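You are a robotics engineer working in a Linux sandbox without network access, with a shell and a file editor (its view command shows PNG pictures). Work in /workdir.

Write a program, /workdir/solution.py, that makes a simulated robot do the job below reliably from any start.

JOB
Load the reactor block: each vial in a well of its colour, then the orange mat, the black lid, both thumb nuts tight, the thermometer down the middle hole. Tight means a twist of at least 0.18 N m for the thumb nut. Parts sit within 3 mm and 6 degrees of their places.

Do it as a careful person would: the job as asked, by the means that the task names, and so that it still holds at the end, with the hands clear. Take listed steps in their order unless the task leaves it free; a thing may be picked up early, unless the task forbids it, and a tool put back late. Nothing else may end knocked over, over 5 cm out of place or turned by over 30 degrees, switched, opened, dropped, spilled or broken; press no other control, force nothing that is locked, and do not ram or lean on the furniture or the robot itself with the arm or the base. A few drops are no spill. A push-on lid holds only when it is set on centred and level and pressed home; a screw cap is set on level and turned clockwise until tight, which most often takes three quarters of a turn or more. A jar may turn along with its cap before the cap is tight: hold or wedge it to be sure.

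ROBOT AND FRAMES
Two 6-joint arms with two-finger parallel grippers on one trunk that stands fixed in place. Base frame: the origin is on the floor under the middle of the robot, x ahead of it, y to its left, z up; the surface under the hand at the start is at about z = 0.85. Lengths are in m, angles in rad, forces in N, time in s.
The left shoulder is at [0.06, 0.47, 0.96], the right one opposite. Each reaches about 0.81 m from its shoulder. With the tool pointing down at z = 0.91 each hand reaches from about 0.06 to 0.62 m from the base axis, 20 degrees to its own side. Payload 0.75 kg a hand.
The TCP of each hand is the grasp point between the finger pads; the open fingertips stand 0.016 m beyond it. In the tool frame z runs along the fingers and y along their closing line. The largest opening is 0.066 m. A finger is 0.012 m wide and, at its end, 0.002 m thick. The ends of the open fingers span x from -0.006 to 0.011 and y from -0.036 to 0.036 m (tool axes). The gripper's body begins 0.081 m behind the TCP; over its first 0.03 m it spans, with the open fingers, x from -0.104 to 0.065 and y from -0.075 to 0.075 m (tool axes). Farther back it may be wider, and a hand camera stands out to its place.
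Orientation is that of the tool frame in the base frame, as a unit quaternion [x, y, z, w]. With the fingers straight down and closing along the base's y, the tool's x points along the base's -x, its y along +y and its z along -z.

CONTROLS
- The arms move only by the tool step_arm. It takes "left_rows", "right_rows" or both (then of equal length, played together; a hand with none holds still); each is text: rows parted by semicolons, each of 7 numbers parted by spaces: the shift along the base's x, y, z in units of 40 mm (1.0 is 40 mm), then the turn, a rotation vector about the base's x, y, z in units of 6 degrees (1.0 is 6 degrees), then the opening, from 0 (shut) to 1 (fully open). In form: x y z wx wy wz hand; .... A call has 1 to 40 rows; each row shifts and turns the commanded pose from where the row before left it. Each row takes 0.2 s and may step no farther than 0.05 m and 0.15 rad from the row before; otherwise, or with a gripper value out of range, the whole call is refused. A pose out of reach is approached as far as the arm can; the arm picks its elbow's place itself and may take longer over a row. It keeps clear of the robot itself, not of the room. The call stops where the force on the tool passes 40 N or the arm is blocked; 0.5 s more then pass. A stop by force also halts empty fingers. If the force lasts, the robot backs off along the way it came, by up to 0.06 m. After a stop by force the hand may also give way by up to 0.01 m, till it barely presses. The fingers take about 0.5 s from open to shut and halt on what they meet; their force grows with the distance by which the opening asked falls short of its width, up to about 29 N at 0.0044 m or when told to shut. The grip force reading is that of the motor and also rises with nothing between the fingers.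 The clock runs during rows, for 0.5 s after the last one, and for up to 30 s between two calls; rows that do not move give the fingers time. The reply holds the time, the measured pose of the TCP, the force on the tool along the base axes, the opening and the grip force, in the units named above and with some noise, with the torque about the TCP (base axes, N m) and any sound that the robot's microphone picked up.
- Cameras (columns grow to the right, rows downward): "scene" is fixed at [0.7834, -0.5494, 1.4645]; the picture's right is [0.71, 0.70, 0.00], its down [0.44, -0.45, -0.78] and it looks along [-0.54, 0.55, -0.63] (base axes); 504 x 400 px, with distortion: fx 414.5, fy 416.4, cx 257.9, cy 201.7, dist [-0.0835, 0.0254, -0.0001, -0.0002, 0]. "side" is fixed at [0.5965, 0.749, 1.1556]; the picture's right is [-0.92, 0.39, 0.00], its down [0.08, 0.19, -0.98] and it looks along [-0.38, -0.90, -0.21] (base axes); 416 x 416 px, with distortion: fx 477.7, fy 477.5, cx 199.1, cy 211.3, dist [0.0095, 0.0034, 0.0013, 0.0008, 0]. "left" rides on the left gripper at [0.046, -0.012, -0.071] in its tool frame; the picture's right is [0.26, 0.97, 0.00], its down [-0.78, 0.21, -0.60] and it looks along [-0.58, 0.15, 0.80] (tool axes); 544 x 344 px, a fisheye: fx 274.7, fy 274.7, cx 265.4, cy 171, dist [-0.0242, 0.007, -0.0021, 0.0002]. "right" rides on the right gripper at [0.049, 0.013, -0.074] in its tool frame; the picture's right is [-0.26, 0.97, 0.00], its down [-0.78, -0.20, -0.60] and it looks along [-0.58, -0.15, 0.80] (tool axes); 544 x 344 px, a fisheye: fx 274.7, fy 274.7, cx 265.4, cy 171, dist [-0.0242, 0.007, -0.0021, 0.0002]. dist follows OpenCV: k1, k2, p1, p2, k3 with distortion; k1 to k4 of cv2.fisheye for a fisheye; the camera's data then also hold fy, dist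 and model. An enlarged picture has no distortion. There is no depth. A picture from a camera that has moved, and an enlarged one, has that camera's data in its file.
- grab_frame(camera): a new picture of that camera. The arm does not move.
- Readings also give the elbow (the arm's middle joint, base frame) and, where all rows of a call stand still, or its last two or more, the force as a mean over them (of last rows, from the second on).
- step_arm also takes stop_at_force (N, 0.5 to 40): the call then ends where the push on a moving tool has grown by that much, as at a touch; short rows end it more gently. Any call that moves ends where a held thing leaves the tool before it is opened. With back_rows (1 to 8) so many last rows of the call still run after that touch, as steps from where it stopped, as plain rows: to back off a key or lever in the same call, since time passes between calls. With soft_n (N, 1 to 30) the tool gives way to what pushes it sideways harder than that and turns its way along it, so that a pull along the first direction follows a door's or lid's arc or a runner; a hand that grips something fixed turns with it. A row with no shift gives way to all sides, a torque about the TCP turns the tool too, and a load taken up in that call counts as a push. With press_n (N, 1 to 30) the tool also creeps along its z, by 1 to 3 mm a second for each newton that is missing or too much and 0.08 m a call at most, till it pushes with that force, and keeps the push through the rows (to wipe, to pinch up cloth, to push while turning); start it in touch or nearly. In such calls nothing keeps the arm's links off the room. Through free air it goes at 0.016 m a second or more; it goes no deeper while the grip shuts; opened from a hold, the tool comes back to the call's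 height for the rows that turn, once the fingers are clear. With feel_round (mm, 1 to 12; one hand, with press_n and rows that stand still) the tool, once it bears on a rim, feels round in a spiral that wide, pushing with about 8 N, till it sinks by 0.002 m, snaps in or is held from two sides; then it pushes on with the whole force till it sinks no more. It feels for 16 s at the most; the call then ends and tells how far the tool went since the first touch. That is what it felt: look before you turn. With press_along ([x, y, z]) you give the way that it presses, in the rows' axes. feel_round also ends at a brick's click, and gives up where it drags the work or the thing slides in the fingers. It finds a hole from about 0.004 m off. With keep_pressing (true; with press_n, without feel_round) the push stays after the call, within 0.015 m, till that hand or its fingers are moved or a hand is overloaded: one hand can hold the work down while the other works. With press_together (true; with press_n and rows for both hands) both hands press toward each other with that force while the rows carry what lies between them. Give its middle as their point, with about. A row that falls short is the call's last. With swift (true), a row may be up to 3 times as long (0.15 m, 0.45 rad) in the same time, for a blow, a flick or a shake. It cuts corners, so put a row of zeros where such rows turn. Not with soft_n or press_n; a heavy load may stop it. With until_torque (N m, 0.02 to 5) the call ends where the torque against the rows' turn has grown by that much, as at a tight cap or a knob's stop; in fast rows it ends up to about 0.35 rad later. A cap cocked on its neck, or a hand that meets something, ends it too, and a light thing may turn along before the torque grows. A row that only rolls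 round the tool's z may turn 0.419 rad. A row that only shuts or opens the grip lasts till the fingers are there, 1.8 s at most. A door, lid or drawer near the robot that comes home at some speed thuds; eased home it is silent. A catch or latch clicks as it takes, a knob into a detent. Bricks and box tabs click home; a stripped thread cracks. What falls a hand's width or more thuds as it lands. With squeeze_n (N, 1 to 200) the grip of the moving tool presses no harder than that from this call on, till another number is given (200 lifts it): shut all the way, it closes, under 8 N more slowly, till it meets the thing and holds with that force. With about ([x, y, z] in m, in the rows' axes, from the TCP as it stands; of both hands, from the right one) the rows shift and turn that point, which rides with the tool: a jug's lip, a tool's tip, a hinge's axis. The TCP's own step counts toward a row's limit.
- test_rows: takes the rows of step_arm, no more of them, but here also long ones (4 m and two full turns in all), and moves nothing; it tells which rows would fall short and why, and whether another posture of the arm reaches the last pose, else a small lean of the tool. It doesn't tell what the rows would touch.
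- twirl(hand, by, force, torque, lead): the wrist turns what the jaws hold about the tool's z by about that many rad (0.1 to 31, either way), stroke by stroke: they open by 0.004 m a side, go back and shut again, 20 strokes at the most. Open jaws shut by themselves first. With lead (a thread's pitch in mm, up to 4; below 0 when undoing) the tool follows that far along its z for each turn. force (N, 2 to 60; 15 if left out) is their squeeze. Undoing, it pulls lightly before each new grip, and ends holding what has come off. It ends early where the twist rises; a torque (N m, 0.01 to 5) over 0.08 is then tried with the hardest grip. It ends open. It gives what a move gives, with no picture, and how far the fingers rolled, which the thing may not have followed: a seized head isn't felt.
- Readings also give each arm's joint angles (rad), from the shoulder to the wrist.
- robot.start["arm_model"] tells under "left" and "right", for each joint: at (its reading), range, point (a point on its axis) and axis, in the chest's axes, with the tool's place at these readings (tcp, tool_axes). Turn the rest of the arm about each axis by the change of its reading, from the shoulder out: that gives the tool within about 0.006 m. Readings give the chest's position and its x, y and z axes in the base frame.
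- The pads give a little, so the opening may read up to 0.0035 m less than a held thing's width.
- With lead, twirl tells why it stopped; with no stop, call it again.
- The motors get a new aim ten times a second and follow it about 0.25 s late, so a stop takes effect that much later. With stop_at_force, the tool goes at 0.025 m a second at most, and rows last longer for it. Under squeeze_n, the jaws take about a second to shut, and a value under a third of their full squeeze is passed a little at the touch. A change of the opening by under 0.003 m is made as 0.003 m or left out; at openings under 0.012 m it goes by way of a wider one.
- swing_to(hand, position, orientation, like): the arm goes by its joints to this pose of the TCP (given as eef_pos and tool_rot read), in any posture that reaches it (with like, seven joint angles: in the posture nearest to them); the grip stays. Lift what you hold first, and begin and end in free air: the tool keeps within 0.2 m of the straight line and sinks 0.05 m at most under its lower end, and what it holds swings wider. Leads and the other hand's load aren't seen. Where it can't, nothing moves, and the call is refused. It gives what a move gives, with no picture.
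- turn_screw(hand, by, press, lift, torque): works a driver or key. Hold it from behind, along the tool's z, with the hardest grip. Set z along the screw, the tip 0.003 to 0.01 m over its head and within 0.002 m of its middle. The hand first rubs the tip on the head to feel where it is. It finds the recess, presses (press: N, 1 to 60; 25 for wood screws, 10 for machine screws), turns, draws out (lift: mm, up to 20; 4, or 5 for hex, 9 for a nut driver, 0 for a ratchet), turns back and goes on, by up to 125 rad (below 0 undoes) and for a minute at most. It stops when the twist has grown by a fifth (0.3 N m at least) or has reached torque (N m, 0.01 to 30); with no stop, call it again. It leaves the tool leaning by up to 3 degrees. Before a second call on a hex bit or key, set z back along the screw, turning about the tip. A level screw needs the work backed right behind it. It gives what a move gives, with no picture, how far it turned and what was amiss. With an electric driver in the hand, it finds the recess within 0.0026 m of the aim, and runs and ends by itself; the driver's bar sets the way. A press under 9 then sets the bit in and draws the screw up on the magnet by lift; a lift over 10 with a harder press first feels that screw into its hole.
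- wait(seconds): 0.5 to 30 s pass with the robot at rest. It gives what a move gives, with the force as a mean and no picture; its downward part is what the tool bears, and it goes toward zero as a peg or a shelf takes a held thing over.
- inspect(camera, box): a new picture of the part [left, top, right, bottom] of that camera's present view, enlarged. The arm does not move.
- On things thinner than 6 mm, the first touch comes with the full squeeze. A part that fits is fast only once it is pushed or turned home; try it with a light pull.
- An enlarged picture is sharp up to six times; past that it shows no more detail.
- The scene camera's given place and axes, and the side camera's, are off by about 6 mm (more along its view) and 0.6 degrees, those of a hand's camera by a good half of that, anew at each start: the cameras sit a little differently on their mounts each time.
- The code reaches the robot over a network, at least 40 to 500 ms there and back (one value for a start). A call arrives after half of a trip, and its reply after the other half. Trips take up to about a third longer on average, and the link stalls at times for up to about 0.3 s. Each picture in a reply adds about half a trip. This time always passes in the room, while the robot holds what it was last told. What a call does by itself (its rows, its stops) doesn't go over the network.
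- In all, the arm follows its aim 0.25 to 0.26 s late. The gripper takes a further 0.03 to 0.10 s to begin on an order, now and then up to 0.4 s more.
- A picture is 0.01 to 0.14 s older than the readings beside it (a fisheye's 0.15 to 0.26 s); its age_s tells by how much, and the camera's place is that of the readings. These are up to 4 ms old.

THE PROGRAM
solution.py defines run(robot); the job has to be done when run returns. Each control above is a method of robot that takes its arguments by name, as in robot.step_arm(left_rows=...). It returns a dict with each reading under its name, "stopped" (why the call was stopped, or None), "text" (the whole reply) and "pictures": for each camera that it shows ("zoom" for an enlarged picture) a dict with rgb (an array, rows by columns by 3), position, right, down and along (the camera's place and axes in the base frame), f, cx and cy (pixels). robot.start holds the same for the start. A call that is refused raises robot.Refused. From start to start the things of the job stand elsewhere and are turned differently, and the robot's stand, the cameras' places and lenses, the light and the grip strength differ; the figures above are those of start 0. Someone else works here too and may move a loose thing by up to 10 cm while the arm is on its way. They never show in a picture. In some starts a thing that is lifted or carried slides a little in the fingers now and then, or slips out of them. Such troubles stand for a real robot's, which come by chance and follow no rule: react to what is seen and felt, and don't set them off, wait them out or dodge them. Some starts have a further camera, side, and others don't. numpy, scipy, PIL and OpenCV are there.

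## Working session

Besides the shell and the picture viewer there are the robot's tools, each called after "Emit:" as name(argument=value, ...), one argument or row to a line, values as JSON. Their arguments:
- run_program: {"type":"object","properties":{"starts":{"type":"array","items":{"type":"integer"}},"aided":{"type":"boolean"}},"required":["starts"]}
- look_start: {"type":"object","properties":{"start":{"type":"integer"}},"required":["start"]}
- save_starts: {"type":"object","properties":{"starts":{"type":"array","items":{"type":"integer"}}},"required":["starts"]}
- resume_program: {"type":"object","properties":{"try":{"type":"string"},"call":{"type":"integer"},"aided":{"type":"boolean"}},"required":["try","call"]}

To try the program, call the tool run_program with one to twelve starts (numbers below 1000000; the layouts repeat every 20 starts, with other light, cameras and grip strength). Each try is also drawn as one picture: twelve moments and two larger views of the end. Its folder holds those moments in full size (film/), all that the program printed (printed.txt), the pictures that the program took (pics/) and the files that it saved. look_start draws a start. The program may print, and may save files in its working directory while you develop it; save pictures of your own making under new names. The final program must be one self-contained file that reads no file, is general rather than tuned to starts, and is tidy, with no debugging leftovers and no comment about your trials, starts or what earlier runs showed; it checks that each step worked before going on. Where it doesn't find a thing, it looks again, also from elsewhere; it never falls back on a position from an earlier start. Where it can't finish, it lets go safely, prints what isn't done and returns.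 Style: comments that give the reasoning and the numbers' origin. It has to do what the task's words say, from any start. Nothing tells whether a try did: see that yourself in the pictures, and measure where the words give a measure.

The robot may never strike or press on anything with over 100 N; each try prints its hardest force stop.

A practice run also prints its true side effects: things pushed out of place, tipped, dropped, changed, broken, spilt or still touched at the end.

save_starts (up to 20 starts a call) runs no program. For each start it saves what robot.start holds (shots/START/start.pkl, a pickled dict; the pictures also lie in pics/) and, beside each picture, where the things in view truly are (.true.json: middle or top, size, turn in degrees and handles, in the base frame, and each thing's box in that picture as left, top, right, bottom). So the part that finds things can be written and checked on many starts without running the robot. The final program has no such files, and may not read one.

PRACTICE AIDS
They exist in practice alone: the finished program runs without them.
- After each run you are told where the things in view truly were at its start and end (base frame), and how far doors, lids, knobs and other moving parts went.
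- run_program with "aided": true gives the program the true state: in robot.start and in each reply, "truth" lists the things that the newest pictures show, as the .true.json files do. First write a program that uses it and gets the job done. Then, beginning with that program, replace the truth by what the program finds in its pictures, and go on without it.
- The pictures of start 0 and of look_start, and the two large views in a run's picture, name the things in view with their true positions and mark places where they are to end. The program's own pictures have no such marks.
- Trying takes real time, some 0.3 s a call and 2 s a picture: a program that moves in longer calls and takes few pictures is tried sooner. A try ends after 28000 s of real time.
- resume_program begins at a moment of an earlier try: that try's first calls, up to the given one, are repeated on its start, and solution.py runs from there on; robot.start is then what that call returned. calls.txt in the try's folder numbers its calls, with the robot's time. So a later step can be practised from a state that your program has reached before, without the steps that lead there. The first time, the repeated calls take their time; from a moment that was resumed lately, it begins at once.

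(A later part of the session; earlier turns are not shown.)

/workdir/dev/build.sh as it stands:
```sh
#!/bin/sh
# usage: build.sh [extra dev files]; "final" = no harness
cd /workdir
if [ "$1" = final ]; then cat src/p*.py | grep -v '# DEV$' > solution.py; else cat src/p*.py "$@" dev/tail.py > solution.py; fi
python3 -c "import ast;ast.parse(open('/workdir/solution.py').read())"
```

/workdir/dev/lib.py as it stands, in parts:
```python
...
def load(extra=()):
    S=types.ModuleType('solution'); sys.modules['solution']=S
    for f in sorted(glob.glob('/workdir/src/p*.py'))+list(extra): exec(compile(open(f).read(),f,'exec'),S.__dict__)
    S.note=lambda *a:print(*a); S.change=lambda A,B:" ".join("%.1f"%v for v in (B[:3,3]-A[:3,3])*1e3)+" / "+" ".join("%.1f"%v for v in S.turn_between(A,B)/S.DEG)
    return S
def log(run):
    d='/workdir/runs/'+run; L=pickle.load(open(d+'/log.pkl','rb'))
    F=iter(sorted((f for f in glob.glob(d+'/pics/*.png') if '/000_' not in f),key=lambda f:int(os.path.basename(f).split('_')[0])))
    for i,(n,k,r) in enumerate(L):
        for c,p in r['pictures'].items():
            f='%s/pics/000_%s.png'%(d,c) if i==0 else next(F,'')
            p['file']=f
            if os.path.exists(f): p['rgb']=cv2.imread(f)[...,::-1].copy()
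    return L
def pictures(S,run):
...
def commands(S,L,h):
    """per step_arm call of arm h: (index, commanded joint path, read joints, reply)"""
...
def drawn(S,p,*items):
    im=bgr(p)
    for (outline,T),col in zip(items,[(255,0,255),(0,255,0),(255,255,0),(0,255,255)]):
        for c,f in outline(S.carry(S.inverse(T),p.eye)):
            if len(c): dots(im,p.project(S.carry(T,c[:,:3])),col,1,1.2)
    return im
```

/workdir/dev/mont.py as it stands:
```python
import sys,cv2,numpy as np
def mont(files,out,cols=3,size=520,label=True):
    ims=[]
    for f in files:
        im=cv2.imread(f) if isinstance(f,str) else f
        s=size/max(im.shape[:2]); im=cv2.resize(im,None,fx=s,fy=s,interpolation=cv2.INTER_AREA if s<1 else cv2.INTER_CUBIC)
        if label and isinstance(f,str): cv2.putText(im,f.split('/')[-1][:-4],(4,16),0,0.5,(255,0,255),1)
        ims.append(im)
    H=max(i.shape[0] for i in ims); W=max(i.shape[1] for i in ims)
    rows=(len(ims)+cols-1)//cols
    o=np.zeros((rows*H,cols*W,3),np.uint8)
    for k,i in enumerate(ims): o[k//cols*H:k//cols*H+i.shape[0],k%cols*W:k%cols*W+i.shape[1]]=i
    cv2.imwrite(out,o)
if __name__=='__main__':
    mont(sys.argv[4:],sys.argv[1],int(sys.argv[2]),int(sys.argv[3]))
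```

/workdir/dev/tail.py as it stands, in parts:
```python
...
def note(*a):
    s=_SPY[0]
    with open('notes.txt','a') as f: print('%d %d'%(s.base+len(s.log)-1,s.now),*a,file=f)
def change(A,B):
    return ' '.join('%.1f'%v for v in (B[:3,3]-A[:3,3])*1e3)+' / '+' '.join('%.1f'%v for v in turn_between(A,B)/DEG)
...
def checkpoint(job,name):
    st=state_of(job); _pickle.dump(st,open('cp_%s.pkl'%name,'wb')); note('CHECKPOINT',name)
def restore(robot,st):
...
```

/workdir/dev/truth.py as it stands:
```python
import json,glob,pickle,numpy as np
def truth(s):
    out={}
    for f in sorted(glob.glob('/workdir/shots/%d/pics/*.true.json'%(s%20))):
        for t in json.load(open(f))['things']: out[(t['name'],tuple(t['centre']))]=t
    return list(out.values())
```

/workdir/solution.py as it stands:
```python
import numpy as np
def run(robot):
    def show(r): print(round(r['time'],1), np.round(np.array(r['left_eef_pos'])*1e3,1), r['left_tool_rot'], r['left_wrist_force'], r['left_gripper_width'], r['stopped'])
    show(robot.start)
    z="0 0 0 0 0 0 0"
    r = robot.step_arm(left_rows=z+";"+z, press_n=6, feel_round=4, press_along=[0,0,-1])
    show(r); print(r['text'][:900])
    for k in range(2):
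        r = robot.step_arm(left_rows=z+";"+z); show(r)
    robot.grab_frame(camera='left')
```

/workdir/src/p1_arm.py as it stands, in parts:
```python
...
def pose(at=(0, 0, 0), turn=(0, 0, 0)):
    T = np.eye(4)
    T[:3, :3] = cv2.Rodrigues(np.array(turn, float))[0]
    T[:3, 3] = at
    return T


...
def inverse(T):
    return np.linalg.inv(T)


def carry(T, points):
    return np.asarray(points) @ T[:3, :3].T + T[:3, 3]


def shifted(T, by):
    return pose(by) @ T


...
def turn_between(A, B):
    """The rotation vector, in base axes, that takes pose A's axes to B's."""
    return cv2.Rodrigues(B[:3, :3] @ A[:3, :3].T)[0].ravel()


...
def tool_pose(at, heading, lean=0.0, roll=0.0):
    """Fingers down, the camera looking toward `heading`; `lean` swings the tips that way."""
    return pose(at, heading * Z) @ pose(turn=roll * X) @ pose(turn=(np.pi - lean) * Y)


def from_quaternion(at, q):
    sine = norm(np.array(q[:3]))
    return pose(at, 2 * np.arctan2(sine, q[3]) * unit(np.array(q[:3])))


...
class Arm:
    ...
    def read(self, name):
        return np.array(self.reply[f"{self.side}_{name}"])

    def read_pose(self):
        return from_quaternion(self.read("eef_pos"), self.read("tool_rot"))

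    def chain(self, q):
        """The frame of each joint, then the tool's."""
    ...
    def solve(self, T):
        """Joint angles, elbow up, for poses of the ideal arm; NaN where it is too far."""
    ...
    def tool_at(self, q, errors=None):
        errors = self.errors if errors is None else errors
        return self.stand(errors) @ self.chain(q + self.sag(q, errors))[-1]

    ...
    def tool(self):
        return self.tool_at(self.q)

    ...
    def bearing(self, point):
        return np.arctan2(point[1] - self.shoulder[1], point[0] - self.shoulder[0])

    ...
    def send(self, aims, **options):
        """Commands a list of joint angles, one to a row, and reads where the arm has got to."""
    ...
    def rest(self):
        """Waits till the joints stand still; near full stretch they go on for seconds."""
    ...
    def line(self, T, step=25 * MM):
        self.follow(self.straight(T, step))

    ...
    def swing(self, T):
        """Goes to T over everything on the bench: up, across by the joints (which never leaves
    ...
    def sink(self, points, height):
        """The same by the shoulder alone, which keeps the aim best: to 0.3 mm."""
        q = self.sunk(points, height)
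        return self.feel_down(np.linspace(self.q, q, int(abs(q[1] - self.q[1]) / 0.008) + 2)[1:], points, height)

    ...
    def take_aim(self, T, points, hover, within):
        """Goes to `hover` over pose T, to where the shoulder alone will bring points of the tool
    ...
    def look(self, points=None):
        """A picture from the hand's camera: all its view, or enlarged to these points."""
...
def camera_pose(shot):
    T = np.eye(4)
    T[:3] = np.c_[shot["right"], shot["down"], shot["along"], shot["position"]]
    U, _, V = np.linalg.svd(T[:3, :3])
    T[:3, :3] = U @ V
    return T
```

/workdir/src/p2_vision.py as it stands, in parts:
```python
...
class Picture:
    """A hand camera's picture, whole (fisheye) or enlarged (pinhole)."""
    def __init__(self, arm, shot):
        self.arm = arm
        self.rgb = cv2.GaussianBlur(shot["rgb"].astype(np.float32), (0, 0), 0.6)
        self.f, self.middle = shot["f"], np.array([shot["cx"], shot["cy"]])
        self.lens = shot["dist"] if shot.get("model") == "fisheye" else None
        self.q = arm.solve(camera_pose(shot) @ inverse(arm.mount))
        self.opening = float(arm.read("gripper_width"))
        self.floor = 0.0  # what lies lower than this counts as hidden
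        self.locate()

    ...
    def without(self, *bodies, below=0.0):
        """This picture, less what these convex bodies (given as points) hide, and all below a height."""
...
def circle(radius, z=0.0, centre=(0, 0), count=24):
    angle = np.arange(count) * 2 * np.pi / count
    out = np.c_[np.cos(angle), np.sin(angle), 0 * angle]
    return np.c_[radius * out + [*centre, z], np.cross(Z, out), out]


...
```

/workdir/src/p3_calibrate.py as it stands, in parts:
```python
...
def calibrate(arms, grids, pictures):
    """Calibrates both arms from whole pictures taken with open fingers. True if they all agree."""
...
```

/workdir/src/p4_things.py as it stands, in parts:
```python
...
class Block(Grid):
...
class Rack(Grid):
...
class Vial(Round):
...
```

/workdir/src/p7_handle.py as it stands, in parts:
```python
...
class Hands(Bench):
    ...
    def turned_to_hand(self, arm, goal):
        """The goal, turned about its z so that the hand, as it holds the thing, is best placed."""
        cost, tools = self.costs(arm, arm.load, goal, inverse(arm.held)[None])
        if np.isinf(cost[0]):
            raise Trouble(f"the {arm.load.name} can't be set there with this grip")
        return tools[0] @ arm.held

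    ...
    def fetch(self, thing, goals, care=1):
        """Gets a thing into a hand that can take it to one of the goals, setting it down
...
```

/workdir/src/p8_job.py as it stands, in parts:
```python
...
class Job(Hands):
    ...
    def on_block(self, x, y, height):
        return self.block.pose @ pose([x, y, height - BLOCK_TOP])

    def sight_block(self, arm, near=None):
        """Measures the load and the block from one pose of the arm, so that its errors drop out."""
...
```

View /workdir/v/a.png

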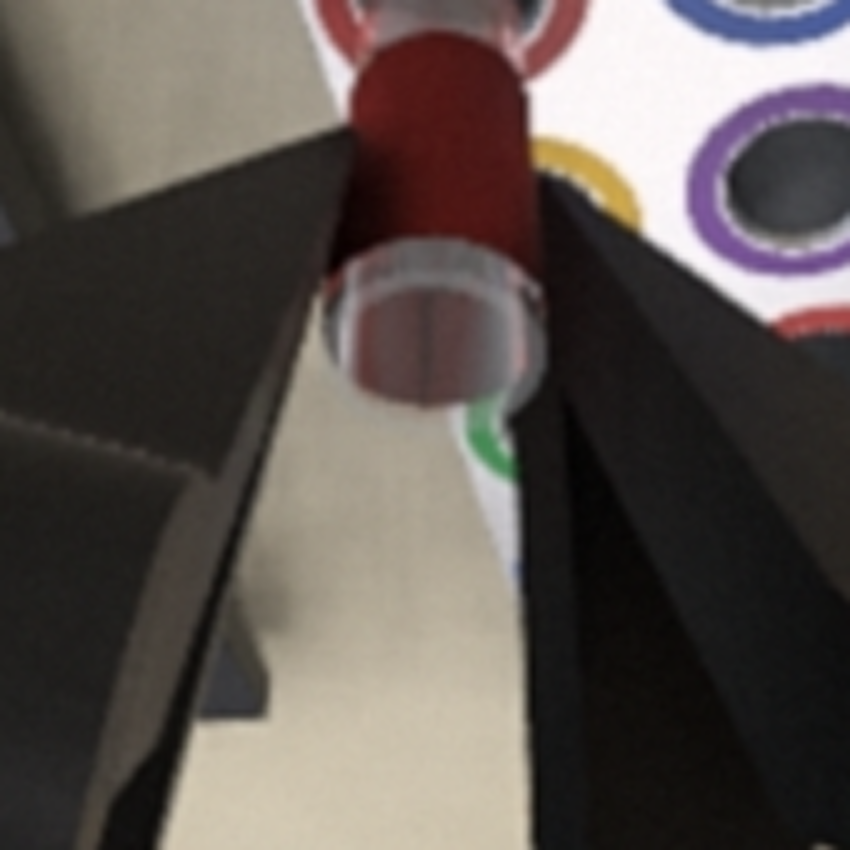

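```bash
cd /workdir; cat > dev/mkres.py <<'EOF'
"""mkres.py RUN CP devfile... : builds solution.py with the checkpoint state embedded as STATE; prints the call number"""
import sys,pickle,base64,subprocess,zlib,numpy as np
run,cp,*files=sys.argv[1:]
st=pickle.load(open(f'/workdir/runs/{run}/cp_{cp}.pkl','rb'))
for a in st['arms']:
    if 'rgb' in a['first_shot']: a['first_shot']=dict(a['first_shot'],rgb=np.zeros_like(a['first_shot']['rgb']))
open('/tmp/state.py','w').write('import pickle as _p,base64 as _b,zlib as _z\nSTATE=_p.loads(_z.decompress(_b.b64decode(%r)))\n'%base64.b64encode(zlib.compress(pickle.dumps(st))))
subprocess.run(['/workdir/dev/build.sh','/tmp/state.py',*files],check=True)
print('resume',run,'call',st['call'])
EOF
cat > dev/f1.py <<'EOF'
def both(job,arm,tag,well):
    th=arm.load; rings=carry(job.block.pose,job.block.marks)
    w=carry(job.block.pose,well)
    pic=arm.look(np.vstack([carry(arm.tool@arm.held,th.hull),w+circle(14*MM)[:,:3]]))
    V,s1=fit(th.outline,pic.tool@arm.held,[pic],np.r_[[2*MM]*3,3*DEG,3*DEG,1e-4],FIRST_LOOK)
    p2=pic.without(carry(V,th.hull))
    B,s2=fit(job.block.outline,job.B,[p2],[3*MM]*3+[0.3*DEG]*2+[.3*DEG],FIRST_LOOK)
    d=carry(inverse(B),V[:3,3])-well
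    note(tag,'vial-well',(d*1e3).round(2),'tilt',((inverse(B)@V)[:2,2]/DEG).round(1),round(s1,2),round(s2,2),'held',change(arm.tool@arm.held,V),'block',change(job.B,B))
def run(robot):
    job=restore(robot,STATE)
    vial=min(job.vials,key=lambda v:v.pose[1,3])
    wells = [k for k, colour in enumerate(job.block.colours) if colour == vial.colour]
    goals = [job.on_block(*job.block.marks[k, :2], WELL_FLOOR) for k in wells]
    arm, index = job.fetch(vial, goals, 3)
    goal, way = job.turned_to_hand(arm, goals[index]), BLOCK_TOP - WELL_FLOOR
    arm.swing(shifted(goal, (way + 22 * MM) * Z) @ inverse(arm.held))
    checkpoint(job,'over')
    g=inverse(job.block.pose)@goal; well=job.block.marks[wells[index]]
    for attempt,off in enumerate([(0,0),(0,0),(0,1),(0,-1),(1,0),(-1,0)]):
        job.B=job.sight_block(arm,goal[:3,3]); seat=job.B@pose([off[0]*MM,off[1]*MM,0])@g
        both(job,arm,'sight',well)
        T, leads = seat @ inverse(arm.held), carry(arm.held, arm.load.leads)
        rim = shifted(T, way * Z)
        arm.take_aim(rim, leads, 6 * MM, 0.4 * MM)
        both(job,arm,'hover',well)
        short = arm.sink(leads, seat[2, 3] + way - 6*MM)
        note("rim", attempt, off, round(short * 1e3, 1), 'by readings',((carry(inverse(job.B)@arm.tool,leads)[0]-well)*1e3).round(2))
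        both(job,arm,'rim',well)
        arm.line(shifted(rim, 12 * MM * Z), 6 * MM)
EOF
python3 dev/mkres.py 014_start46 survey dev/f1.py
```

```text
resume 014_start46 call 69
```

Emit:
resume_program(
  try="014_start46",
  call=69,
)

```text
start 46: the program ran to its end; ended at 220 s after 130 calls; force stops 0; side effects: rx vial red1 is still touched; picture: runs/016_start46/film.png
truly, at the start (base frame, m): reactor block middle [0.366, -0.036, 0.891], turned -87.0 degrees; red vial middle [0.465, 0.091, 0.872], turned -174.0 degrees; yellow vial middle [0.297, 0.31, 0.872], turned -36.0 degrees; green vial middle [0.388, 0.109, 0.872], turned 31.0 degrees; blue vial middle [0.342, 0.113, 0.872], turned -160.0 degrees; purple vial middle [0.423, 0.12, 0.872], turned 77.0 degrees; blue vial middle [0.463, 0.301, 0.872], turned 2.0 degrees; purple vial middle [0.247, 0.297, 0.872], turned 72.0 degrees; red vial middle [0.253, 0.167, 0.872], turned 50.0 degrees; yellow vial middle [0.249, 0.213, 0.872], turned 82.0 degrees; green vial middle [0.408, 0.323, 0.872], turned 31.0 degrees; seal mat middle [0.486, -0.043, 0.862], turned -74.0 degrees; reactor lid middle [0.26, -0.017, 0.865], turned -91.0 degrees; thermometer middle [0.469, 0.247, 0.904], turned -90.0 degrees; thumb nut middle [0.264, 0.117, 0.858], turned 21.0 degrees; thumb nut middle [0.352, 0.312, 0.858], turned 144.0 degrees
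truly, at the end (base frame, m): reactor block middle [0.366, -0.036, 0.891], turned -87.0 degrees; red vial middle [0.348, 0.022, 0.919], turned 132.0 degrees; yellow vial middle [0.297, 0.31, 0.872], turned -36.0 degrees; green vial middle [0.388, 0.109, 0.872], turned 31.0 degrees; blue vial middle [0.342, 0.113, 0.872], turned -160.0 degrees; purple vial middle [0.423, 0.12, 0.872], turned 77.0 degrees; blue vial middle [0.463, 0.301, 0.872], turned 2.0 degrees; purple vial middle [0.247, 0.297, 0.872], turned 72.0 degrees; red vial middle [0.253, 0.167, 0.872], turned 50.0 degrees; yellow vial middle [0.249, 0.213, 0.872], turned 82.0 degrees; green vial middle [0.408, 0.323, 0.872], turned 31.0 degrees; seal mat middle [0.486, -0.043, 0.862], turned -74.0 degrees; reactor lid middle [0.26, -0.017, 0.865], turned -91.0 degrees; thermometer middle [0.469, 0.247, 0.904], turned -90.0 degrees; thumb nut middle [0.264, 0.117, 0.858], turned 21.0 degrees; thumb nut middle [0.352, 0.312, 0.858], turned 144.0 degrees
```

```bash
cd /workdir; grep -v ' aim ' runs/016_start46/notes.txt
```

```text
69 0 route red vial left to goal cost 5.0 0.2 0.7 lean [10, 10]
74 98 check red vial 1.0 0.2 -0.5 1.2 / 0.2 -0.4 -0.0
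81 108 grip red vial 0.0143 18.5 2.8 -2.2 2.3 / -0.6 -0.6 -0.2
86 112 load red vial 0.98 -0.7 1.2 -0.5 / -0.7 0.3 0.1 pad [ 1.9 -2.3 38.7]
89 119 CHECKPOINT over
91 119 load red vial 1.0 -0.2 0.1 0.9 / 0.1 0.3 -0.0 pad [ 1.4 -2.  39.6]
93 120 block 0.98 -1.2 0.1 2.0 / 0.1 -0.5 0.2
95 121 sight vial-well [4.300e-01 1.000e-02 1.845e+01] tilt [-0.5 -0.4] 1.0 0.98 held -2.7 0.1 -0.5 / 0.2 0.1 -0.1 block -0.0 -0.1 0.0 / -0.0 -0.1 0.0
100 127 hover vial-well [-0.86  1.1   7.32] tilt [0.7 0.3] 1.0 0.96 held -2.5 0.1 -0.5 / 0.2 0.0 -0.1 block -0.2 -0.1 0.0 / -0.0 -0.1 0.0
102 130 rim 0 (0, 0) 3.7 by readings [-1.16 -0.95 -1.96]
105 131 rim vial-well [-0.86  1.17 -1.65] tilt [ 0.2 -0.1] 0.98 0.94 held -2.3 0.2 0.1 / 0.1 0.0 0.0 block -0.3 -0.2 0.4 / -0.1 -0.1 -0.0
108 134 load red vial 1.0 0.0 -0.0 -0.1 / 0.0 -0.0 -0.0 pad [ 1.5 -2.  39.5]
110 135 block 0.96 -1.4 -0.0 2.2 / 0.0 -0.5 0.3
112 136 sight vial-well [-0.81  2.35 10.31] tilt [-0.  -0.4] 1.0 0.96 held -2.4 0.3 -0.2 / 0.1 0.1 0.0 block 0.0 -0.0 -0.2 / 0.0 -0.1 -0.0
117 141 hover vial-well [0.39 1.93 2.  ] tilt [0.2 0.1] 0.95 0.96 held -2.7 0.1 -0.3 / 0.1 -0.0 -0.1 block -0.3 -0.2 -0.0 / -0.1 -0.1 0.0
119 143 rim 1 (0, 0) 6.2 by readings [ 1.04 -0.23  3.29]
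123 146 rim vial-well [1.15 1.93 4.44] tilt [-0.3 -0.2] 1.0 0.94 held -2.8 0.1 -0.4 / 0.0 0.1 -0.0 block -0.1 -0.2 -0.2 / -0.0 -0.1 -0.0
126 148 load red vial 1.0 -0.0 0.0 0.1 / -0.0 0.1 0.0 pad [ 1.4 -2.  39.6]
128 149 block 0.96 -1.5 0.1 2.2 / 0.0 -0.5 0.2
130 150 sight vial-well [-0.62  1.32 10.97] tilt [0.1 0.1] 1.0 0.96 held -2.6 0.3 -0.4 / 0.2 0.0 -0.1 block 0.0 0.0 -0.0 / 0.0 -0.1 -0.0
135 155 hover vial-well [-0.06  3.04  6.08] tilt [ 0.7 -0.1] 1.0 0.96 held -2.7 0.5 0.0 / -0.0 0.2 0.0 block -0.1 -0.3 -0.1 / 0.0 -0.1 -0.0
137 157 rim 2 (0, 1) 4.9 by readings [-1.17 -0.86 -1.4 ]
139 158 rim vial-well [-0.37  1.67 -1.33] tilt [0.1 0. ] 0.95 0.94 held -2.7 0.3 -0.1 / -0.0 -0.0 -0.1 block -0.2 -0.3 -0.1 / -0.1 -0.1 -0.0
142 161 load red vial 1.0 0.1 -0.1 -0.4 / 0.1 -0.1 -0.0 pad [ 1.6 -2.1 39.3]
144 162 block 0.96 -1.4 0.0 2.3 / 0.1 -0.5 0.2
146 163 sight vial-well [ 0.48  2.8  13.52] tilt [ 0.3 -0.1] 1.0 0.96 held -2.4 0.2 0.1 / 0.0 0.1 -0.1 block 0.0 -0.0 0.1 / 0.0 -0.1 -0.0
159 183 hover vial-well [-1.09  0.49  8.16] tilt [0.6 0.4] 1.0 0.96 held -2.3 -0.4 -0.7 / 0.3 -0.1 -0.1 block 0.1 -0.2 -0.1 / -0.0 -0.1 0.0
160 185 rim 3 (0, -1) 0.3 by readings [ 0.42 -1.91 -5.75]
162 186 rim vial-well [-0.63  0.4  -5.63] tilt [ 1.7 -0.2] 0.84 0.93 held -2.3 -1.4 -0.1 / -2.2 -0.2 -0.1 block -0.2 -0.3 -0.0 / -0.1 -0.1 -0.1
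165 188 load red vial 1.0 -1.8 0.5 0.5 / -0.7 -2.5 0.2 pad [ 1.4 -2.  39.4]
167 189 block 0.96 -1.3 -0.1 2.1 / 0.0 -0.6 0.2
169 190 sight vial-well [-0.77  2.48  6.2 ] tilt [ 1.8 -0.6] 1.0 0.93 held -2.5 0.1 -0.3 / 0.1 0.1 0.0 block 0.0 0.0 0.1 / -0.0 -0.1 0.0
175 198 hover vial-well [0.6  1.47 8.5 ] tilt [0.5 0.4] 1.0 0.95 held -2.8 0.1 -0.6 / 0.3 0.1 -0.0 block -0.2 0.0 -0.2 / -0.0 -0.1 0.0
177 201 rim 4 (1, 0) 4.7 by readings [ 0.42 -1.36 -1.39]
180 202 rim vial-well [ 1.55  1.33 -1.34] tilt [-1.  -0.4] 0.95 0.93 held -2.8 0.9 -0.0 / 0.9 0.5 -0.1 block -0.1 -0.1 -0.0 / -0.0 -0.1 -0.1
184 205 load red vial 0.98 0.4 -0.5 0.0 / 0.6 0.7 -0.1 pad [ 1.4 -1.9 39.5]
186 206 block 0.96 -1.4 -0.2 2.1 / 0.1 -0.5 0.2
188 207 sight vial-well [2.63 2.07 7.67] tilt [-1.4 -0.6] 0.98 0.95 held -2.6 0.3 -0.1 / 0.1 0.2 -0.1 block 0.0 0.0 -0.0 / -0.0 -0.1 0.0
193 213 hover vial-well [-1.72  1.4   6.51] tilt [0.6 0.2] 1.0 0.95 held -2.6 0.2 -0.6 / 0.2 0.1 -0.1 block -0.2 0.2 -0.1 / -0.0 -0.1 -0.0
195 216 rim 5 (-1, 0) 3.5 by readings [-0.23 -0.91 -2.07]
198 217 rim vial-well [ 0.31  1.26 -1.7 ] tilt [-0.3 -0.1] 0.95 0.94 held -2.6 0.3 0.1 / 0.0 0.0 -0.0 block -0.2 0.1 0.2 / -0.1 -0.1 -0.0
```

```bash
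cd /workdir; cat > dev/f2.py <<'EOF'
from lib import *
S=load()
L=log('016_start46')
for i,(n,k,r) in enumerate(L):
    if n=='inspect' and i<45:
        p=r['pictures']['zoom']; print(i+69,k['box'],p['rgb'].shape,{a:np.round(b,4).tolist() for a,b in p.items() if a not in('rgb','file','model') and not isinstance(b,(str,dict))})
print({a:b for a,b in L[0][2]['pictures'].items()} if 0 else '')
EOF
python3 dev/f2.py; cat runs/014_start46/pics/000_left.json
```

```text
74 [226, 29, 316, 120] (344, 544, 3) {'position': [0.414, 0.1251, 1.0053], 'right': [0.5349, 0.8448, -0.0117], 'down': [0.6012, -0.3707, 0.7079], 'along': [0.5937, -0.3857, -0.7062], 'f': 1385.4, 'cx': 239.7, 'cy': 804.1, 'age_s': 0.199}
86 [208, 47, 327, 167] (544, 544, 3) {'position': [0.4165, 0.1229, 1.0047], 'right': [0.5386, 0.8425, -0.0019], 'down': [0.5824, -0.3707, 0.7234], 'along': [0.6088, -0.3908, -0.6904], 'f': 1126.3, 'cx': 262.0, 'cy': 560.1, 'age_s': 0.214}
91 [208, 50, 329, 171] (544, 544, 3) {'position': [0.3522, 0.0841, 1.0212], 'right': [0.9989, -0.0063, -0.0463], 'down': [0.0284, -0.7058, 0.7079], 'along': [-0.0371, -0.7084, -0.7049], 'f': 1124.1, 'cx': 257.2, 'cy': 543.8, 'age_s': 0.207}
93 [241, 47, 355, 160] (544, 544, 3) {'position': [0.3522, 0.0842, 1.0212], 'right': [0.9989, -0.0063, -0.0462], 'down': [0.0284, -0.7057, 0.7079], 'along': [-0.0371, -0.7085, -0.7048], 'f': 1159.9, 'cx': 114.4, 'cy': 590.3, 'age_s': 0.212}
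95 [198, 23, 345, 170] (544, 544, 3) {'position': [0.3521, 0.0842, 1.0213], 'right': [0.9989, -0.0063, -0.0462], 'down': [0.0284, -0.7056, 0.7081], 'along': [-0.037, -0.7086, -0.7047], 'f': 876.5, 'cx': 248.1, 'cy': 547.2, 'age_s': 0.215}
100 [202, 28, 344, 170] (544, 544, 3) {'position': [0.3492, 0.0852, 1.0088], 'right': [0.9994, -0.004, -0.0337], 'down': [0.0217, -0.6909, 0.7226], 'along': [-0.0262, -0.723, -0.6904], 'f': 915.7, 'cx': 241.3, 'cy': 547.4, 'age_s': 0.215}
105 [206, 35, 340, 169] (544, 544, 3) {'position': [0.3502, 0.0838, 1.0004], 'right': [0.9991, -0.0029, -0.043], 'down': [0.0286, -0.6989, 0.7147], 'along': [-0.0321, -0.7152, -0.6981], 'f': 983.7, 'cx': 239.8, 'cy': 550.9, 'age_s': 0.225}
108 [208, 50, 328, 170] (544, 544, 3) {'position': [0.3493, 0.0833, 1.0119], 'right': [0.999, -0.0031, -0.0443], 'down': [0.0294, -0.7011, 0.7125], 'along': [-0.0333, -0.7131, -0.7003], 'f': 1134.3, 'cx': 259.5, 'cy': 548.2, 'age_s': 0.225}
110 [245, 51, 362, 167] (544, 544, 3) {'position': [0.3493, 0.0833, 1.012], 'right': [0.999, -0.0031, -0.0443], 'down': [0.0295, -0.701, 0.7125], 'along': [-0.0333, -0.7132, -0.7002], 'f': 1135.4, 'cx': 91.9, 'cy': 560.3, 'age_s': 0.197}
112 [203, 26, 347, 170] (544, 544, 3) {'position': [0.3493, 0.0834, 1.0121], 'right': [0.999, -0.003, -0.0443], 'down': [0.0295, -0.701, 0.7126], 'along': [-0.0333, -0.7132, -0.7002], 'f': 897.5, 'cx': 233.6, 'cy': 547.3, 'age_s': 0.212}

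{"position": [0.2894, 0.3184, 1.1819], "right": [-0.2539, 0.9671, 0.0097], "down": [0.7837, 0.1998, 0.5881], "along": [0.5669, 0.1569, -0.8087], "f": 274.7, "cx": 265.4, "cy": 171.0, "fy": 274.7, "dist": [-0.0242, 0.007, -0.0021, 0.0002], "model": "fisheye", "age_s": 0.196}
```

```bash
cd /workdir; cat > dev/f2.py <<'EOF'
from lib import *
S=load()
st=pickle.load(open('/workdir/runs/016_start46/cp_over.pkl','rb'))
L=log('016_start46'); L0=log('014_start46')
rob=types.SimpleNamespace(start=L0[0][2]); a=S.Arm(rob,'left'); a.errors=st['arms'][1]['errors']; held=st['arms'][1]['held']
ims=[]
for c in (91,95,105):
    r=L[c-69][2]; a.reply=r; p=S.Picture(a,r['pictures']['zoom']); v=S.Vial('red')
    print('tool vs read',S.change(p.tool,a.tool_at(a.solve(a.read_pose()))))
    T,s=S.fit(v.outline,p.tool@held,[p],np.r_[[2e-3]*3,.05,.05,1e-4],S.FIRST_LOOK)
    print(c,s,(S.inverse(p.tool)@T)[:3,3]*1e3, S.carry(S.inverse(p.camera),T[:3,3])*1e3)
    ims.append(drawn(S,p,(v.outline,T),(v.outline,p.tool@held)))
cv2.imwrite('/workdir/v/a.png',np.hstack(ims))
EOF
python3 dev/f2.py
```

```text
Traceback (most recent call last):
  File "/workdir/dev/f2.py", line 8, in <module>
    r=L[c-69][2]; a.reply=r; p=S.Picture(a,r['pictures']['zoom']); v=S.Vial('red')
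                               ~~~~~~~~~^^^^^^^^^^^^^^^^^^^^^^^^^
  File "/workdir/src/p2_vision.py", line 41, in __init__
    self.opening = float(arm.read("gripper_width"))
                         ~~~~~~~~^^^^^^^^^^^^^^^^^
  File "/workdir/src/p1_arm.py", line 134, in read
    return np.array(self.reply[f"{self.side}_{name}"])
                    ~~~~~~~~~~^^^^^^^^^^^^^^^^^^^^^^^
KeyError: 'left_gripper_width'
```

```bash
cd /workdir; ls runs/016_start46/pics/*.png | head -5; python3 - <<'EOF'
import re
s=open('dev/lib.py').read()
s=s.replace("""    F=iter(sorted((f for f in glob.glob(d+'/pics/*.png') if '/000_' not in f),key=lambda f:int(os.path.basename(f).split('_')[0])))
""","""    F=sorted((f for f in glob.glob(d+'/pics/*.png') if '/000_' not in f),key=lambda f:int(os.path.basename(f).split('_')[0]))
    F=iter(F[max(0,len(F)-sum(len(r['pictures']) for n,k,r in L[1:])):])
    last={}
    for n,k,r in L:
        last.update({a:b for a,b in r.items() if a.startswith(('left_','right_'))}); r.update(last)
""")
open('dev/lib.py','w').write(s)
EOF
python3 dev/f2.py
```

```text
runs/016_start46/pics/084_left.png
runs/016_start46/pics/090_zoom.png
runs/016_start46/pics/104_zoom.png
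runs/016_start46/pics/110_zoom.png
runs/016_start46/pics/112_zoom.png
tool vs read 2.5 -0.3 -0.1 / -0.1 -0.0 0.1
91 1.0 [13.22  0.77 52.27] [  3.43 -43.71 126.  ]
tool vs read 2.6 -0.3 -0.1 / -0.0 -0.0 0.1
95 1.0 [13.09  0.79 52.85] [  3.41 -43.95 126.54]
tool vs read 2.2 -0.3 -0.3 / -0.0 -0.1 -0.0
105 0.9767441860465116 [13.18  0.79 52.38] [  3.43 -43.74 126.11]
```

```bash
cd /workdir; cat > dev/f3.py <<'EOF'
from lib import *
S=load()
for run in ['014_start46','014_start58','014_start63','014_start40','010_start25','010_start20','010_start33']:
    L=pickle.load(open('/workdir/runs/%s/log.pkl'%run,'rb'))
    for h in('left','right'):
        M=[];last=None
        for n,k,r in L:
            if h+'_eef_pos' in r: last=r
            for c,p in r['pictures'].items():
                if k.get('camera',c)==h:
                    T=S.inverse(S.from_quaternion(last[h+'_eef_pos'],last[h+'_tool_rot']))@S.camera_pose(p); M.append(np.r_[T[:3,3]*1e3,S.turn_between(M0,T)/S.DEG if M else np.zeros(3)])
                    if len(M)==1: M0=T
        M=np.array(M); print(run,h,'start',M[0,:3],'later',np.median(M[1:],0),'sd',M[1:].std(0))
EOF
python3 dev/f3.py
```

```text
014_start46 left start [ 49.44 -11.65 -74.08] later [ 49.02 -13.86 -74.02   0.02   0.02   0.06] sd [0.48 0.89 0.24 0.07 0.06 0.05]
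014_start46 right start [ 48.22  12.29 -74.92] later [ 48.25  12.13 -74.85   0.04  -0.04  -0.07] sd [0.49 0.24 0.2  0.05 0.07 0.04]
014_start58 left start [ 49.39 -14.16 -74.21] later [ 48.77 -14.1  -73.96   0.    -0.11  -0.03] sd [0.62 0.26 0.16 0.05 0.06 0.06]
014_start58 right start [ 47.74  13.69 -74.65] later [ 47.62  13.22 -74.71   0.03   0.01   0.  ] sd [0.34 0.54 0.23 0.08 0.04 0.04]
014_start63 left start [ 48.99 -13.76 -73.81] later [ 48.67 -13.83 -74.07  -0.05  -0.07   0.09] sd [0.51 0.23 0.23 0.05 0.03 0.03]
014_start63 right start [ 48.4   13.44 -74.91] later [ 48.06  13.22 -74.82  -0.03   0.14  -0.02] sd [0.52 0.45 0.13 0.07 0.07 0.05]
014_start40 left start [ 49.77 -12.16 -73.78] later [ 49.73 -13.   -74.19  -0.    -0.13   0.06] sd [0.3  0.69 0.38 0.06 0.06 0.05]
014_start40 right start [ 47.65  12.39 -75.17] later [ 48.04  12.31 -74.94  -0.05  -0.07  -0.06] sd [0.58 0.58 0.2  0.07 0.06 0.05]
010_start25 left start [ 48.86 -12.04 -73.84] later [ 49.24 -12.48 -74.07   0.01  -0.03   0.  ] sd [0.3  0.4  0.22 0.04 0.06 0.06]
010_start25 right start [ 48.37  12.55 -74.64] later [ 48.36  12.4  -74.71  -0.11  -0.03   0.04] sd [0.4  0.26 0.18 0.06 0.05 0.04]
010_start20 left start [ 49.39 -13.71 -73.97] later [ 48.56 -13.92 -74.     0.03  -0.07  -0.07] sd [0.72 0.28 0.24 0.07 0.05 0.05]
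010_start20 right start [ 47.94  13.49 -74.88] later [ 47.68  13.07 -74.85  -0.06  -0.02  -0.02] sd [0.35 0.54 0.28 0.06 0.06 0.04]
010_start33 left start [ 48.54 -14.2  -73.78] later [ 48.03 -13.86 -73.93   0.01  -0.06  -0.01] sd [0.64 0.42 0.28 0.05 0.05 0.06]
010_start33 right start [ 48.22  13.59 -74.94] later [ 47.83  13.4  -74.68   0.1   -0.02  -0.07] sd [0.37 0.47 0.27 0.05 0.03 0.04]
```

```bash
cd /workdir; cat > dev/f3.py <<'EOF'
from lib import *
S=load()
run,h=sys.argv[1],sys.argv[2]
L=pickle.load(open('/workdir/runs/%s/log.pkl'%run,'rb'))
L0=log(sys.argv[3] if len(sys.argv)>3 else run)
a=S.Arm(types.SimpleNamespace(start=L0[0][2]),h)
last=None; sg=np.array([-1,1,1,-1,1,-1]) if h=='left' else np.ones(6)
for i,(n,k,r) in enumerate(L):
    if h+'_eef_pos' in r: last=r
    for c,p in r['pictures'].items():
        if k.get('camera',c)==h:
            T=S.from_quaternion(last[h+'_eef_pos'],last[h+'_tool_rot']); C=S.camera_pose(p)
            j=np.array(last[h+'_joint angles'])[[0,1,3,4,5,6]]*sg; F=a.chain(j)[-1]
            print(i,n[:4],'%.0f'%last['time'],(T[:3,3]*1e3).round(0),'cam in read',(S.inverse(T)@C)[:3,3]*1e3,'cam in FK',(S.inverse(F)@C)[:3,3]*1e3,'read in FK',(S.inverse(F)@T)[:3,3]*1e3)
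EOF
python3 dev/f3.py 014_start46 left
```

```text
0 star 0 [ 338.  330. 1107.] cam in read [ 49.44 -11.65 -74.08] cam in FK [ 49.52 -11.89 -74.17] read in FK [-0.07 -0.17 -0.19]
41 grab 56 [ 376.  179. 1111.] cam in read [ 49.83 -12.25 -73.77] cam in FK [ 49.8  -12.49 -73.78] read in FK [-0.17 -0.21 -0.12]
45 grab 60 [ 388.  131. 1003.] cam in read [ 48.82 -11.81 -73.87] cam in FK [ 48.59 -11.94 -73.7 ] read in FK [-0.22 -0.07  0.17]
48 grab 65 [ 350.  220. 1012.] cam in read [ 49.37 -11.99 -74.31] cam in FK [ 49.32 -12.09 -74.11] read in FK [0.04 0.   0.24]
51 grab 69 [ 388.  200. 1017.] cam in read [ 49.59 -13.15 -73.95] cam in FK [ 49.4  -13.43 -73.78] read in FK [-0.28 -0.32  0.11]
54 grab 73 [ 378.  183. 1042.] cam in read [ 48.82 -14.14 -74.25] cam in FK [ 48.99 -14.15 -74.01] read in FK [ 0.1  -0.16  0.22]
57 grab 78 [ 320.  246. 1002.] cam in read [ 49.57 -12.92 -74.69] cam in FK [ 49.65 -13.08 -74.7 ] read in FK [ 0.05 -0.16 -0.03]
60 grab 82 [ 322.  311. 1038.] cam in read [ 49.84 -12.5  -73.63] cam in FK [ 49.73 -12.78 -73.53] read in FK [-0.2  -0.39  0.06]
63 grab 86 [ 469.  324. 1050.] cam in read [ 49.68 -11.94 -73.75] cam in FK [ 49.39 -11.85 -74.07] read in FK [-0.25  0.26 -0.33]
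66 grab 89 [ 342.   39. 1075.] cam in read [ 49.79 -12.28 -74.09] cam in FK [ 49.98 -12.83 -74.19] read in FK [ 0.13 -0.43 -0.15]
69 grab 93 [ 353.   54. 1103.] cam in read [ 49.74 -13.35 -74.15] cam in FK [ 49.68 -13.37 -74.93] read in FK [-0.1   0.09 -0.83]
73 insp 113 [464.  91. 938.] cam in read [ 49.73 -12.88 -74.29] cam in FK [ 49.9  -13.41 -74.38] read in FK [ 0.15 -0.58 -0.09]
82 insp 126 [467.  92. 935.] cam in read [ 49.79 -12.93 -74.19] cam in FK [ 49.62 -13.25 -73.72] read in FK [-0.23 -0.33  0.43]
89 insp 135 [351.  28. 953.] cam in read [ 48.56 -13.72 -73.81] cam in FK [ 48.86 -14.07 -73.76] read in FK [ 0.31 -0.27  0.04]
92 insp 137 [351.  28. 953.] cam in read [ 48.55 -14.09 -74.  ] cam in FK [ 48.78 -14.16 -73.95] read in FK [ 0.24 -0.    0.05]
98 insp 144 [347.  26. 943.] cam in read [ 48.75 -14.01 -74.18] cam in FK [ 48.46 -14.53 -73.98] read in FK [-0.33 -0.61  0.2 ]
100 insp 144 [347.  26. 943.] cam in read [ 48.76 -14.   -74.08] cam in FK [ 48.92 -13.99 -74.55] read in FK [-0.04  0.12 -0.62]
113 insp 163 [348.  26. 944.] cam in read [ 48.63 -14.44 -74.35] cam in FK [ 48.83 -14.41 -73.8 ] read in FK [ 0.1  -0.13  0.51]
115 insp 164 [348.  26. 944.] cam in read [ 48.77 -14.4  -74.37] cam in FK [ 48.92 -14.46 -73.81] read in FK [ 0.05 -0.22  0.52]
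124 insp 176 [348.  27. 943.] cam in read [ 48.71 -14.19 -74.02] cam in FK [ 48.47 -13.91 -74.33] read in FK [-0.25  0.27 -0.31]
126 insp 176 [348.  27. 943.] cam in read [ 48.71 -14.19 -74.02] cam in FK [ 48.45 -13.91 -74.43] read in FK [-0.26  0.27 -0.41]
137 insp 191 [348.  28. 940.] cam in read [ 48.82 -14.32 -73.82] cam in FK [ 48.82 -14.22 -74.54] read in FK [ 0.04  0.13 -0.7 ]
140 insp 193 [348.  28. 940.] cam in read [ 48.69 -14.39 -73.89] cam in FK [ 48.82 -14.21 -73.75] read in FK [0.11 0.03 0.15]
150 insp 205 [347.  26. 945.] cam in read [ 49.21 -14.11 -73.96] cam in FK [ 48.69 -14.23 -74.77] read in FK [-0.6   0.09 -0.92]
152 insp 206 [347.  26. 945.] cam in read [ 49.21 -14.11 -73.96] cam in FK [ 48.77 -14.29 -74.88] read in FK [-0.53  0.04 -1.03]
```

```bash
cd /workdir; cat dev/c8.py; python3 - <<'EOF'
s=open('src/p2_vision.py').read()
s=s.replace("""        self.q = arm.solve(camera_pose(shot) @ inverse(arm.mount))
""","""        # The picture's axes are given finer than the tool's, but its place wanders by a millimetre or two.
        T = camera_pose(shot) @ inverse(arm.mount)
        self.q = arm.solve(shifted(T, arm.read("eef_pos") - T[:3, 3]))
""")
open('/tmp/p2_new.py','w').write(s)
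EOF
cat > dev/f4.py <<'EOF'
from lib import *
for run in sys.argv[1:]:
  for extra in ([],['/tmp/p2_new.py']):
    S=load(extra); arms,P=pictures(S,run); P=[p for p in P if p.i>0 and p.lens is not None][:20]
    out=[]; S.note=lambda *a:out.append(a)
    g=(S.Block(),S.Rack())
    ok=S.calibrate([arms['right'],arms['left']],g,P); print(run,ok,out[-1])
EOF
python3 dev/f4.py 014_start46 014_start58 010_start25 010_start20 014_start40
```

```text
# calibration regression on logged surveys
from lib import *
S=load()
for run in sys.argv[1:]:
    arms,P=pictures(S,run); W=[p for p in P if p.lens is not None and p.i>0][:20]; G=[S.Block(),S.Rack()]; t=time.process_time()
    print(run,S.calibrate([arms['right'],arms['left']],G,W),[(g.pose[:3,3]*1000).round() for g in G],round(time.process_time()-t)); G[0].read_colours(W); print(''.join(c[0] for c in G[0].colours))
014_start46 True ('cal', [[8, 6], [5, 7]], array([0.32, 0.38, 0.56]), np.float64(0.23))
014_start46 True ('cal', [[8, 7], [5, 7]], array([0.28, 0.3 , 0.31]), np.float64(0.17))
014_start58 True ('cal', [[10, 8], [6, 9]], array([0.38, 0.39, 0.46]), np.float64(0.19))
014_start58 True ('cal', [[10, 8], [6, 9]], array([0.27, 0.36, 0.45]), np.float64(0.14))
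010_start25 True ('cal', [[9, 7], [6, 5]], array([0.57, 0.93, 0.98]), np.float64(0.23))
010_start25 True ('cal', [[9, 7], [6, 6]], array([0.54, 0.56, 1.2 ]), np.float64(0.2))
010_start20 True ('cal', [[9, 8], [5, 7]], array([0.3 , 0.32, 0.34]), np.float64(0.11))
010_start20 True ('cal', [[9, 8], [5, 7]], array([0.22, 0.24, 0.26]), np.float64(0.11))
014_start40 True ('cal', [[9, 7], [6, 7]], array([0.3 , 0.3 , 0.37]), np.float64(0.18))
014_start40 True ('cal', [[9, 7], [6, 7]], array([0.17, 0.17, 0.18]), np.float64(0.11))
```

```bash
cd /workdir; cp /tmp/p2_new.py src/p2_vision.py; cat dev/c9.py; python3 dev/c9.py 014_start58 right 80 100
```

```text
from lib import *
S=load(); np.set_printoptions(precision=1,suppress=True,linewidth=200)
L=log(sys.argv[1]); h=sys.argv[2]; C=commands(S,L,h); lo,hi=map(int,sys.argv[3:5])
f=lambda v:' '.join('%4.0f'%x for x in v*1e3); J=[0,1,3,4,5,6]
for (i0,p0,q0,r0),(i,p,q,r) in zip(C,C[1:]):
    j=np.array(r[h+'_joint angles'])[J]; j0=np.array(r0[h+'_joint angles'])[J]
    if lo<=i<=hi: print(i,'%2d'%len(p),'| dc',f(p[-1]-p0[-1]),'| dj',f(j-j0),'| c-j',f(p[-1]-j),'| dp',(np.subtract(r[h+'_eef_pos'],r0[h+'_eef_pos'])*1e3),r[h+'_wrist_force'])
82 22 | dc 1191 1269 -1081  -17 -500  448 | dj 1206 1266 -1044  -20 -519  454 | c-j   -6    1  -18    1   -8    2 | dp [ 209.4  500.1 -117.2] [-4.2, -6.0, -2.2]
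83  5 | dc  -16   18   60    5  -94   -1 | dj  -21   29   44    7  -85   -7 | c-j   -1  -10   -2   -1  -17    9 | dp [ 12.9  -2.2 -27.3] [0.9, 0.9, 0.6]
84  1 | dc    0    0    0    0    0    0 | dj    0    0    0    0    0    0 | c-j   -1  -10   -2   -1  -17    9 | dp [0. 0. 0.] [0.6, 0.3, -0.9]
86  5 | dc    2   -8   99   -0 -127    7 | dj   -2   -1   99    1 -129   12 | c-j    3  -16   -1   -2  -15    3 | dp [  0.3   0.5 -26.1] [9.4, 12.1, -0.2]
87  6 | dc   -0   -0    0    7    4   -8 | dj    0    0    0    7    8  -14 | c-j    3  -16   -1   -2  -19    9 | dp [-2.4 -0.4 -0.6] [-1.6, -3.2, -3.4]
88  6 | dc    0    0   -0   -2   -4    3 | dj    2   -2   -1    0   -8   -2 | c-j    1  -14   -0   -4  -15   14 | dp [1.4 1.6 1.3] [2.9, 3.8, -2.2]
89  6 | dc   -0   23   -0    0    0   -0 | dj   -2   16    1    0    1    0 | c-j    3   -7   -1   -4  -16   14 | dp [-0.9 -1.3 -9. ] [1.9, 2.8, 0.8]
90  1 | dc    0   -8   -0   -1    5    0 | dj    0    0   -1    0   11    0 | c-j    3  -15   -1   -5  -22   14 | dp [-1.  -1.1 -0.6] [-5.5, -6.9, -5.3]
91  4 | dc   -0    7   -0   -0    0   -0 | dj    0    0    3    0   -5    0 | c-j    3   -9   -4   -5  -17   14 | dp [ 0.  -0.1 -0.6] [-0.2, 1.3, -0.4]
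92  1 | dc   -0   -8    5    1   -7   -1 | dj    0    0    0    0    0    0 | c-j    3  -17    2   -4  -24   13 | dp [0.1 0.4 0.3] [0.7, 0.3, -1.2]
```

```bash
cd /workdir; cat > dev/f5.py <<'EOF'
from lib import *
S=load(); np.set_printoptions(precision=1,suppress=True,linewidth=200)
for run in sys.argv[1:]:
  L=pickle.load(open('/workdir/runs/%s/log.pkl'%run,'rb'))
  for h in('left','right'):
    C=commands(S,L,h); a=S.Arm(types.SimpleNamespace(start=L[0][2]),h); out=[]
    for k in range(6):
        A=[];b=[]
        for (i0,p0,q0,r0),(i,p,q,r) in zip(C,C[1:]):
            if len(p)>=4 and abs(q[k]-q0[k])>0.02:
                s=np.sign(p[-2,k]-p[-1,k])
                if abs(p[-2,k]-p[-1,k])<1e-3: continue
                e=np.zeros(21); e[6:10]=1; tau=a.sag(q,e)[k]
                A.append([s,1,tau]); b.append((p[-2,k]-q[k])*1e3)
        A=np.array(A);b=np.array(b)
        if len(b)<7: out.append('-'); continue
        x=np.linalg.lstsq(np.vstack([A,np.diag([0,0,.05])]),np.r_[b,0,0,0],rcond=None)[0]; out.append('%4.1f %5.1f %5.1f ~%.1f'%(*x,(A@x-b).std()))
    print(run[4:],h[0],len(b),' | '.join(out))
EOF
python3 dev/f5.py 014_start46 014_start58 014_start63 014_start40 013_start43 013_start48 013_start60 011_start57
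```

```text
start46 l 13  0.7  -1.7   0.0 ~2.4 | 13.9   6.8  -3.5 ~6.4 |  4.6  25.2  -5.5 ~7.5 |  2.3   2.5 -14.5 ~6.1 |  1.8 -14.9  -7.9 ~5.0 |  3.2  -4.0   0.0 ~7.1
start46 r 9 -1.8   4.2   0.0 ~5.1 | -0.4 -14.0   1.0 ~4.7 | -0.0 108.5 -22.8 ~9.9 |  0.2  -5.8   1.5 ~5.3 | -3.2 -29.2  -7.2 ~3.5 |  3.9  14.5   0.0 ~8.0
start58 l 10  1.4  -0.4   0.0 ~1.7 | 15.4  16.0  -5.5 ~5.8 |  5.6  94.6 -20.5 ~8.1 |  4.3   1.7  -2.7 ~1.2 |  4.5 -27.3   5.5 ~6.6 |  4.2  -5.2   0.0 ~5.2
start58 r 10  0.2   1.0   0.0 ~2.8 | 16.0  12.4  -4.7 ~12.5 | 12.8 401.0 -103.5 ~13.6 |  2.6  -1.4   2.3 ~2.8 | -2.5 -28.4   7.5 ~7.7 |  2.9   6.8   0.0 ~5.7
start63 l 11  1.3  -2.2   0.0 ~2.5 | 12.9  18.4  -6.3 ~8.4 | -4.5  11.4   5.1 ~17.2 |  2.0   3.6  -1.5 ~4.0 | -5.3 -22.4 -21.9 ~10.3 |  3.4  -5.7   0.0 ~7.5
start63 r 12  0.9   0.8   0.0 ~2.9 | 11.4   9.9  -3.8 ~9.4 |  0.8 -47.3  16.9 ~13.7 |  5.2  -2.8  -1.4 ~2.2 | -0.2 -21.6 -19.7 ~7.2 |  1.3   4.0   0.0 ~5.8
start40 l 11 -0.1  -0.2   0.0 ~2.5 | 18.4  25.7  -7.6 ~10.9 | -5.1 -10.8  11.0 ~16.3 |  2.8   2.5   2.4 ~4.1 | -4.6 -23.0 -36.5 ~8.9 |  2.4  -6.9   0.0 ~5.5
start40 r 12  2.1  -1.0   0.0 ~2.8 | 13.7  16.4  -4.9 ~7.5 |  1.5  -1.0   3.8 ~11.2 |  5.5   2.5   5.7 ~2.9 | -0.6 -21.4  -7.8 ~5.3 |  2.3   1.0   0.0 ~5.1
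start43 l 0 - | - | - | - | - | -
start43 r 0 - | - | - | - | - | -
start48 l 0 - | - | - | - | - | -
start48 r 0 - | - | - | - | - | -
start60 l 0 - | - | - | - | - | -
start60 r 0 - | - | - | - | - | -
start57 l 12  1.0  -1.5   0.0 ~2.4 | 11.9   4.8  -2.9 ~6.6 |  3.3 -20.9   7.5 ~8.1 |  3.0   1.9  -1.7 ~2.0 |  1.0 -14.2 -12.3 ~4.8 |  0.8  -3.6   0.0 ~3.6
start57 r 10 -1.1   1.9   0.0 ~3.0 | 11.4   3.3  -3.9 ~7.2 | -3.9 147.7 -31.3 ~10.3 |  3.6  -5.2  13.4 ~4.2 | -3.2 -23.4 -18.0 ~6.5 |  6.3   9.5   0.0 ~4.7
```

```bash
cd /workdir; cat > dev/f6.py <<'EOF'
def run(robot):
    arms=[Arm(robot,'right'),Arm(robot,'left')]
    for arm in arms:
        s=np.sign(arm.shoulder[1])
        for at in ([.22,.52*s,1.08],[.35,.3*s,1.0],[.42,.12*s,1.0]):
            arm.swing(tool_pose(at,arm.bearing(at),10*DEG)); arm.rest()
            c=arm.aim.copy(); d=np.array([1,1,-1,1,1,1])*.035; out=[]; 
            for k in range(7):
                sg=(-1)**k; q0=arm.q
                arm.send([c,c+sg*d/2,c+sg*d,c+sg*d,c+sg*d,c+sg*d*.7])
                if k: out.append(abs(d)-abs(arm.q-q0)/2)
            arm.send([c]); arm.slack=np.zeros(6)
            print(arm.side[0],(np.mean(out,0)*1e3).round(1),(np.std(out,0)*1e3).round(1))
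        arm.swing(tool_pose([.22,.52*s,1.08],0))
EOF
dev/build.sh dev/f6.py
```

```text
(no output)
```

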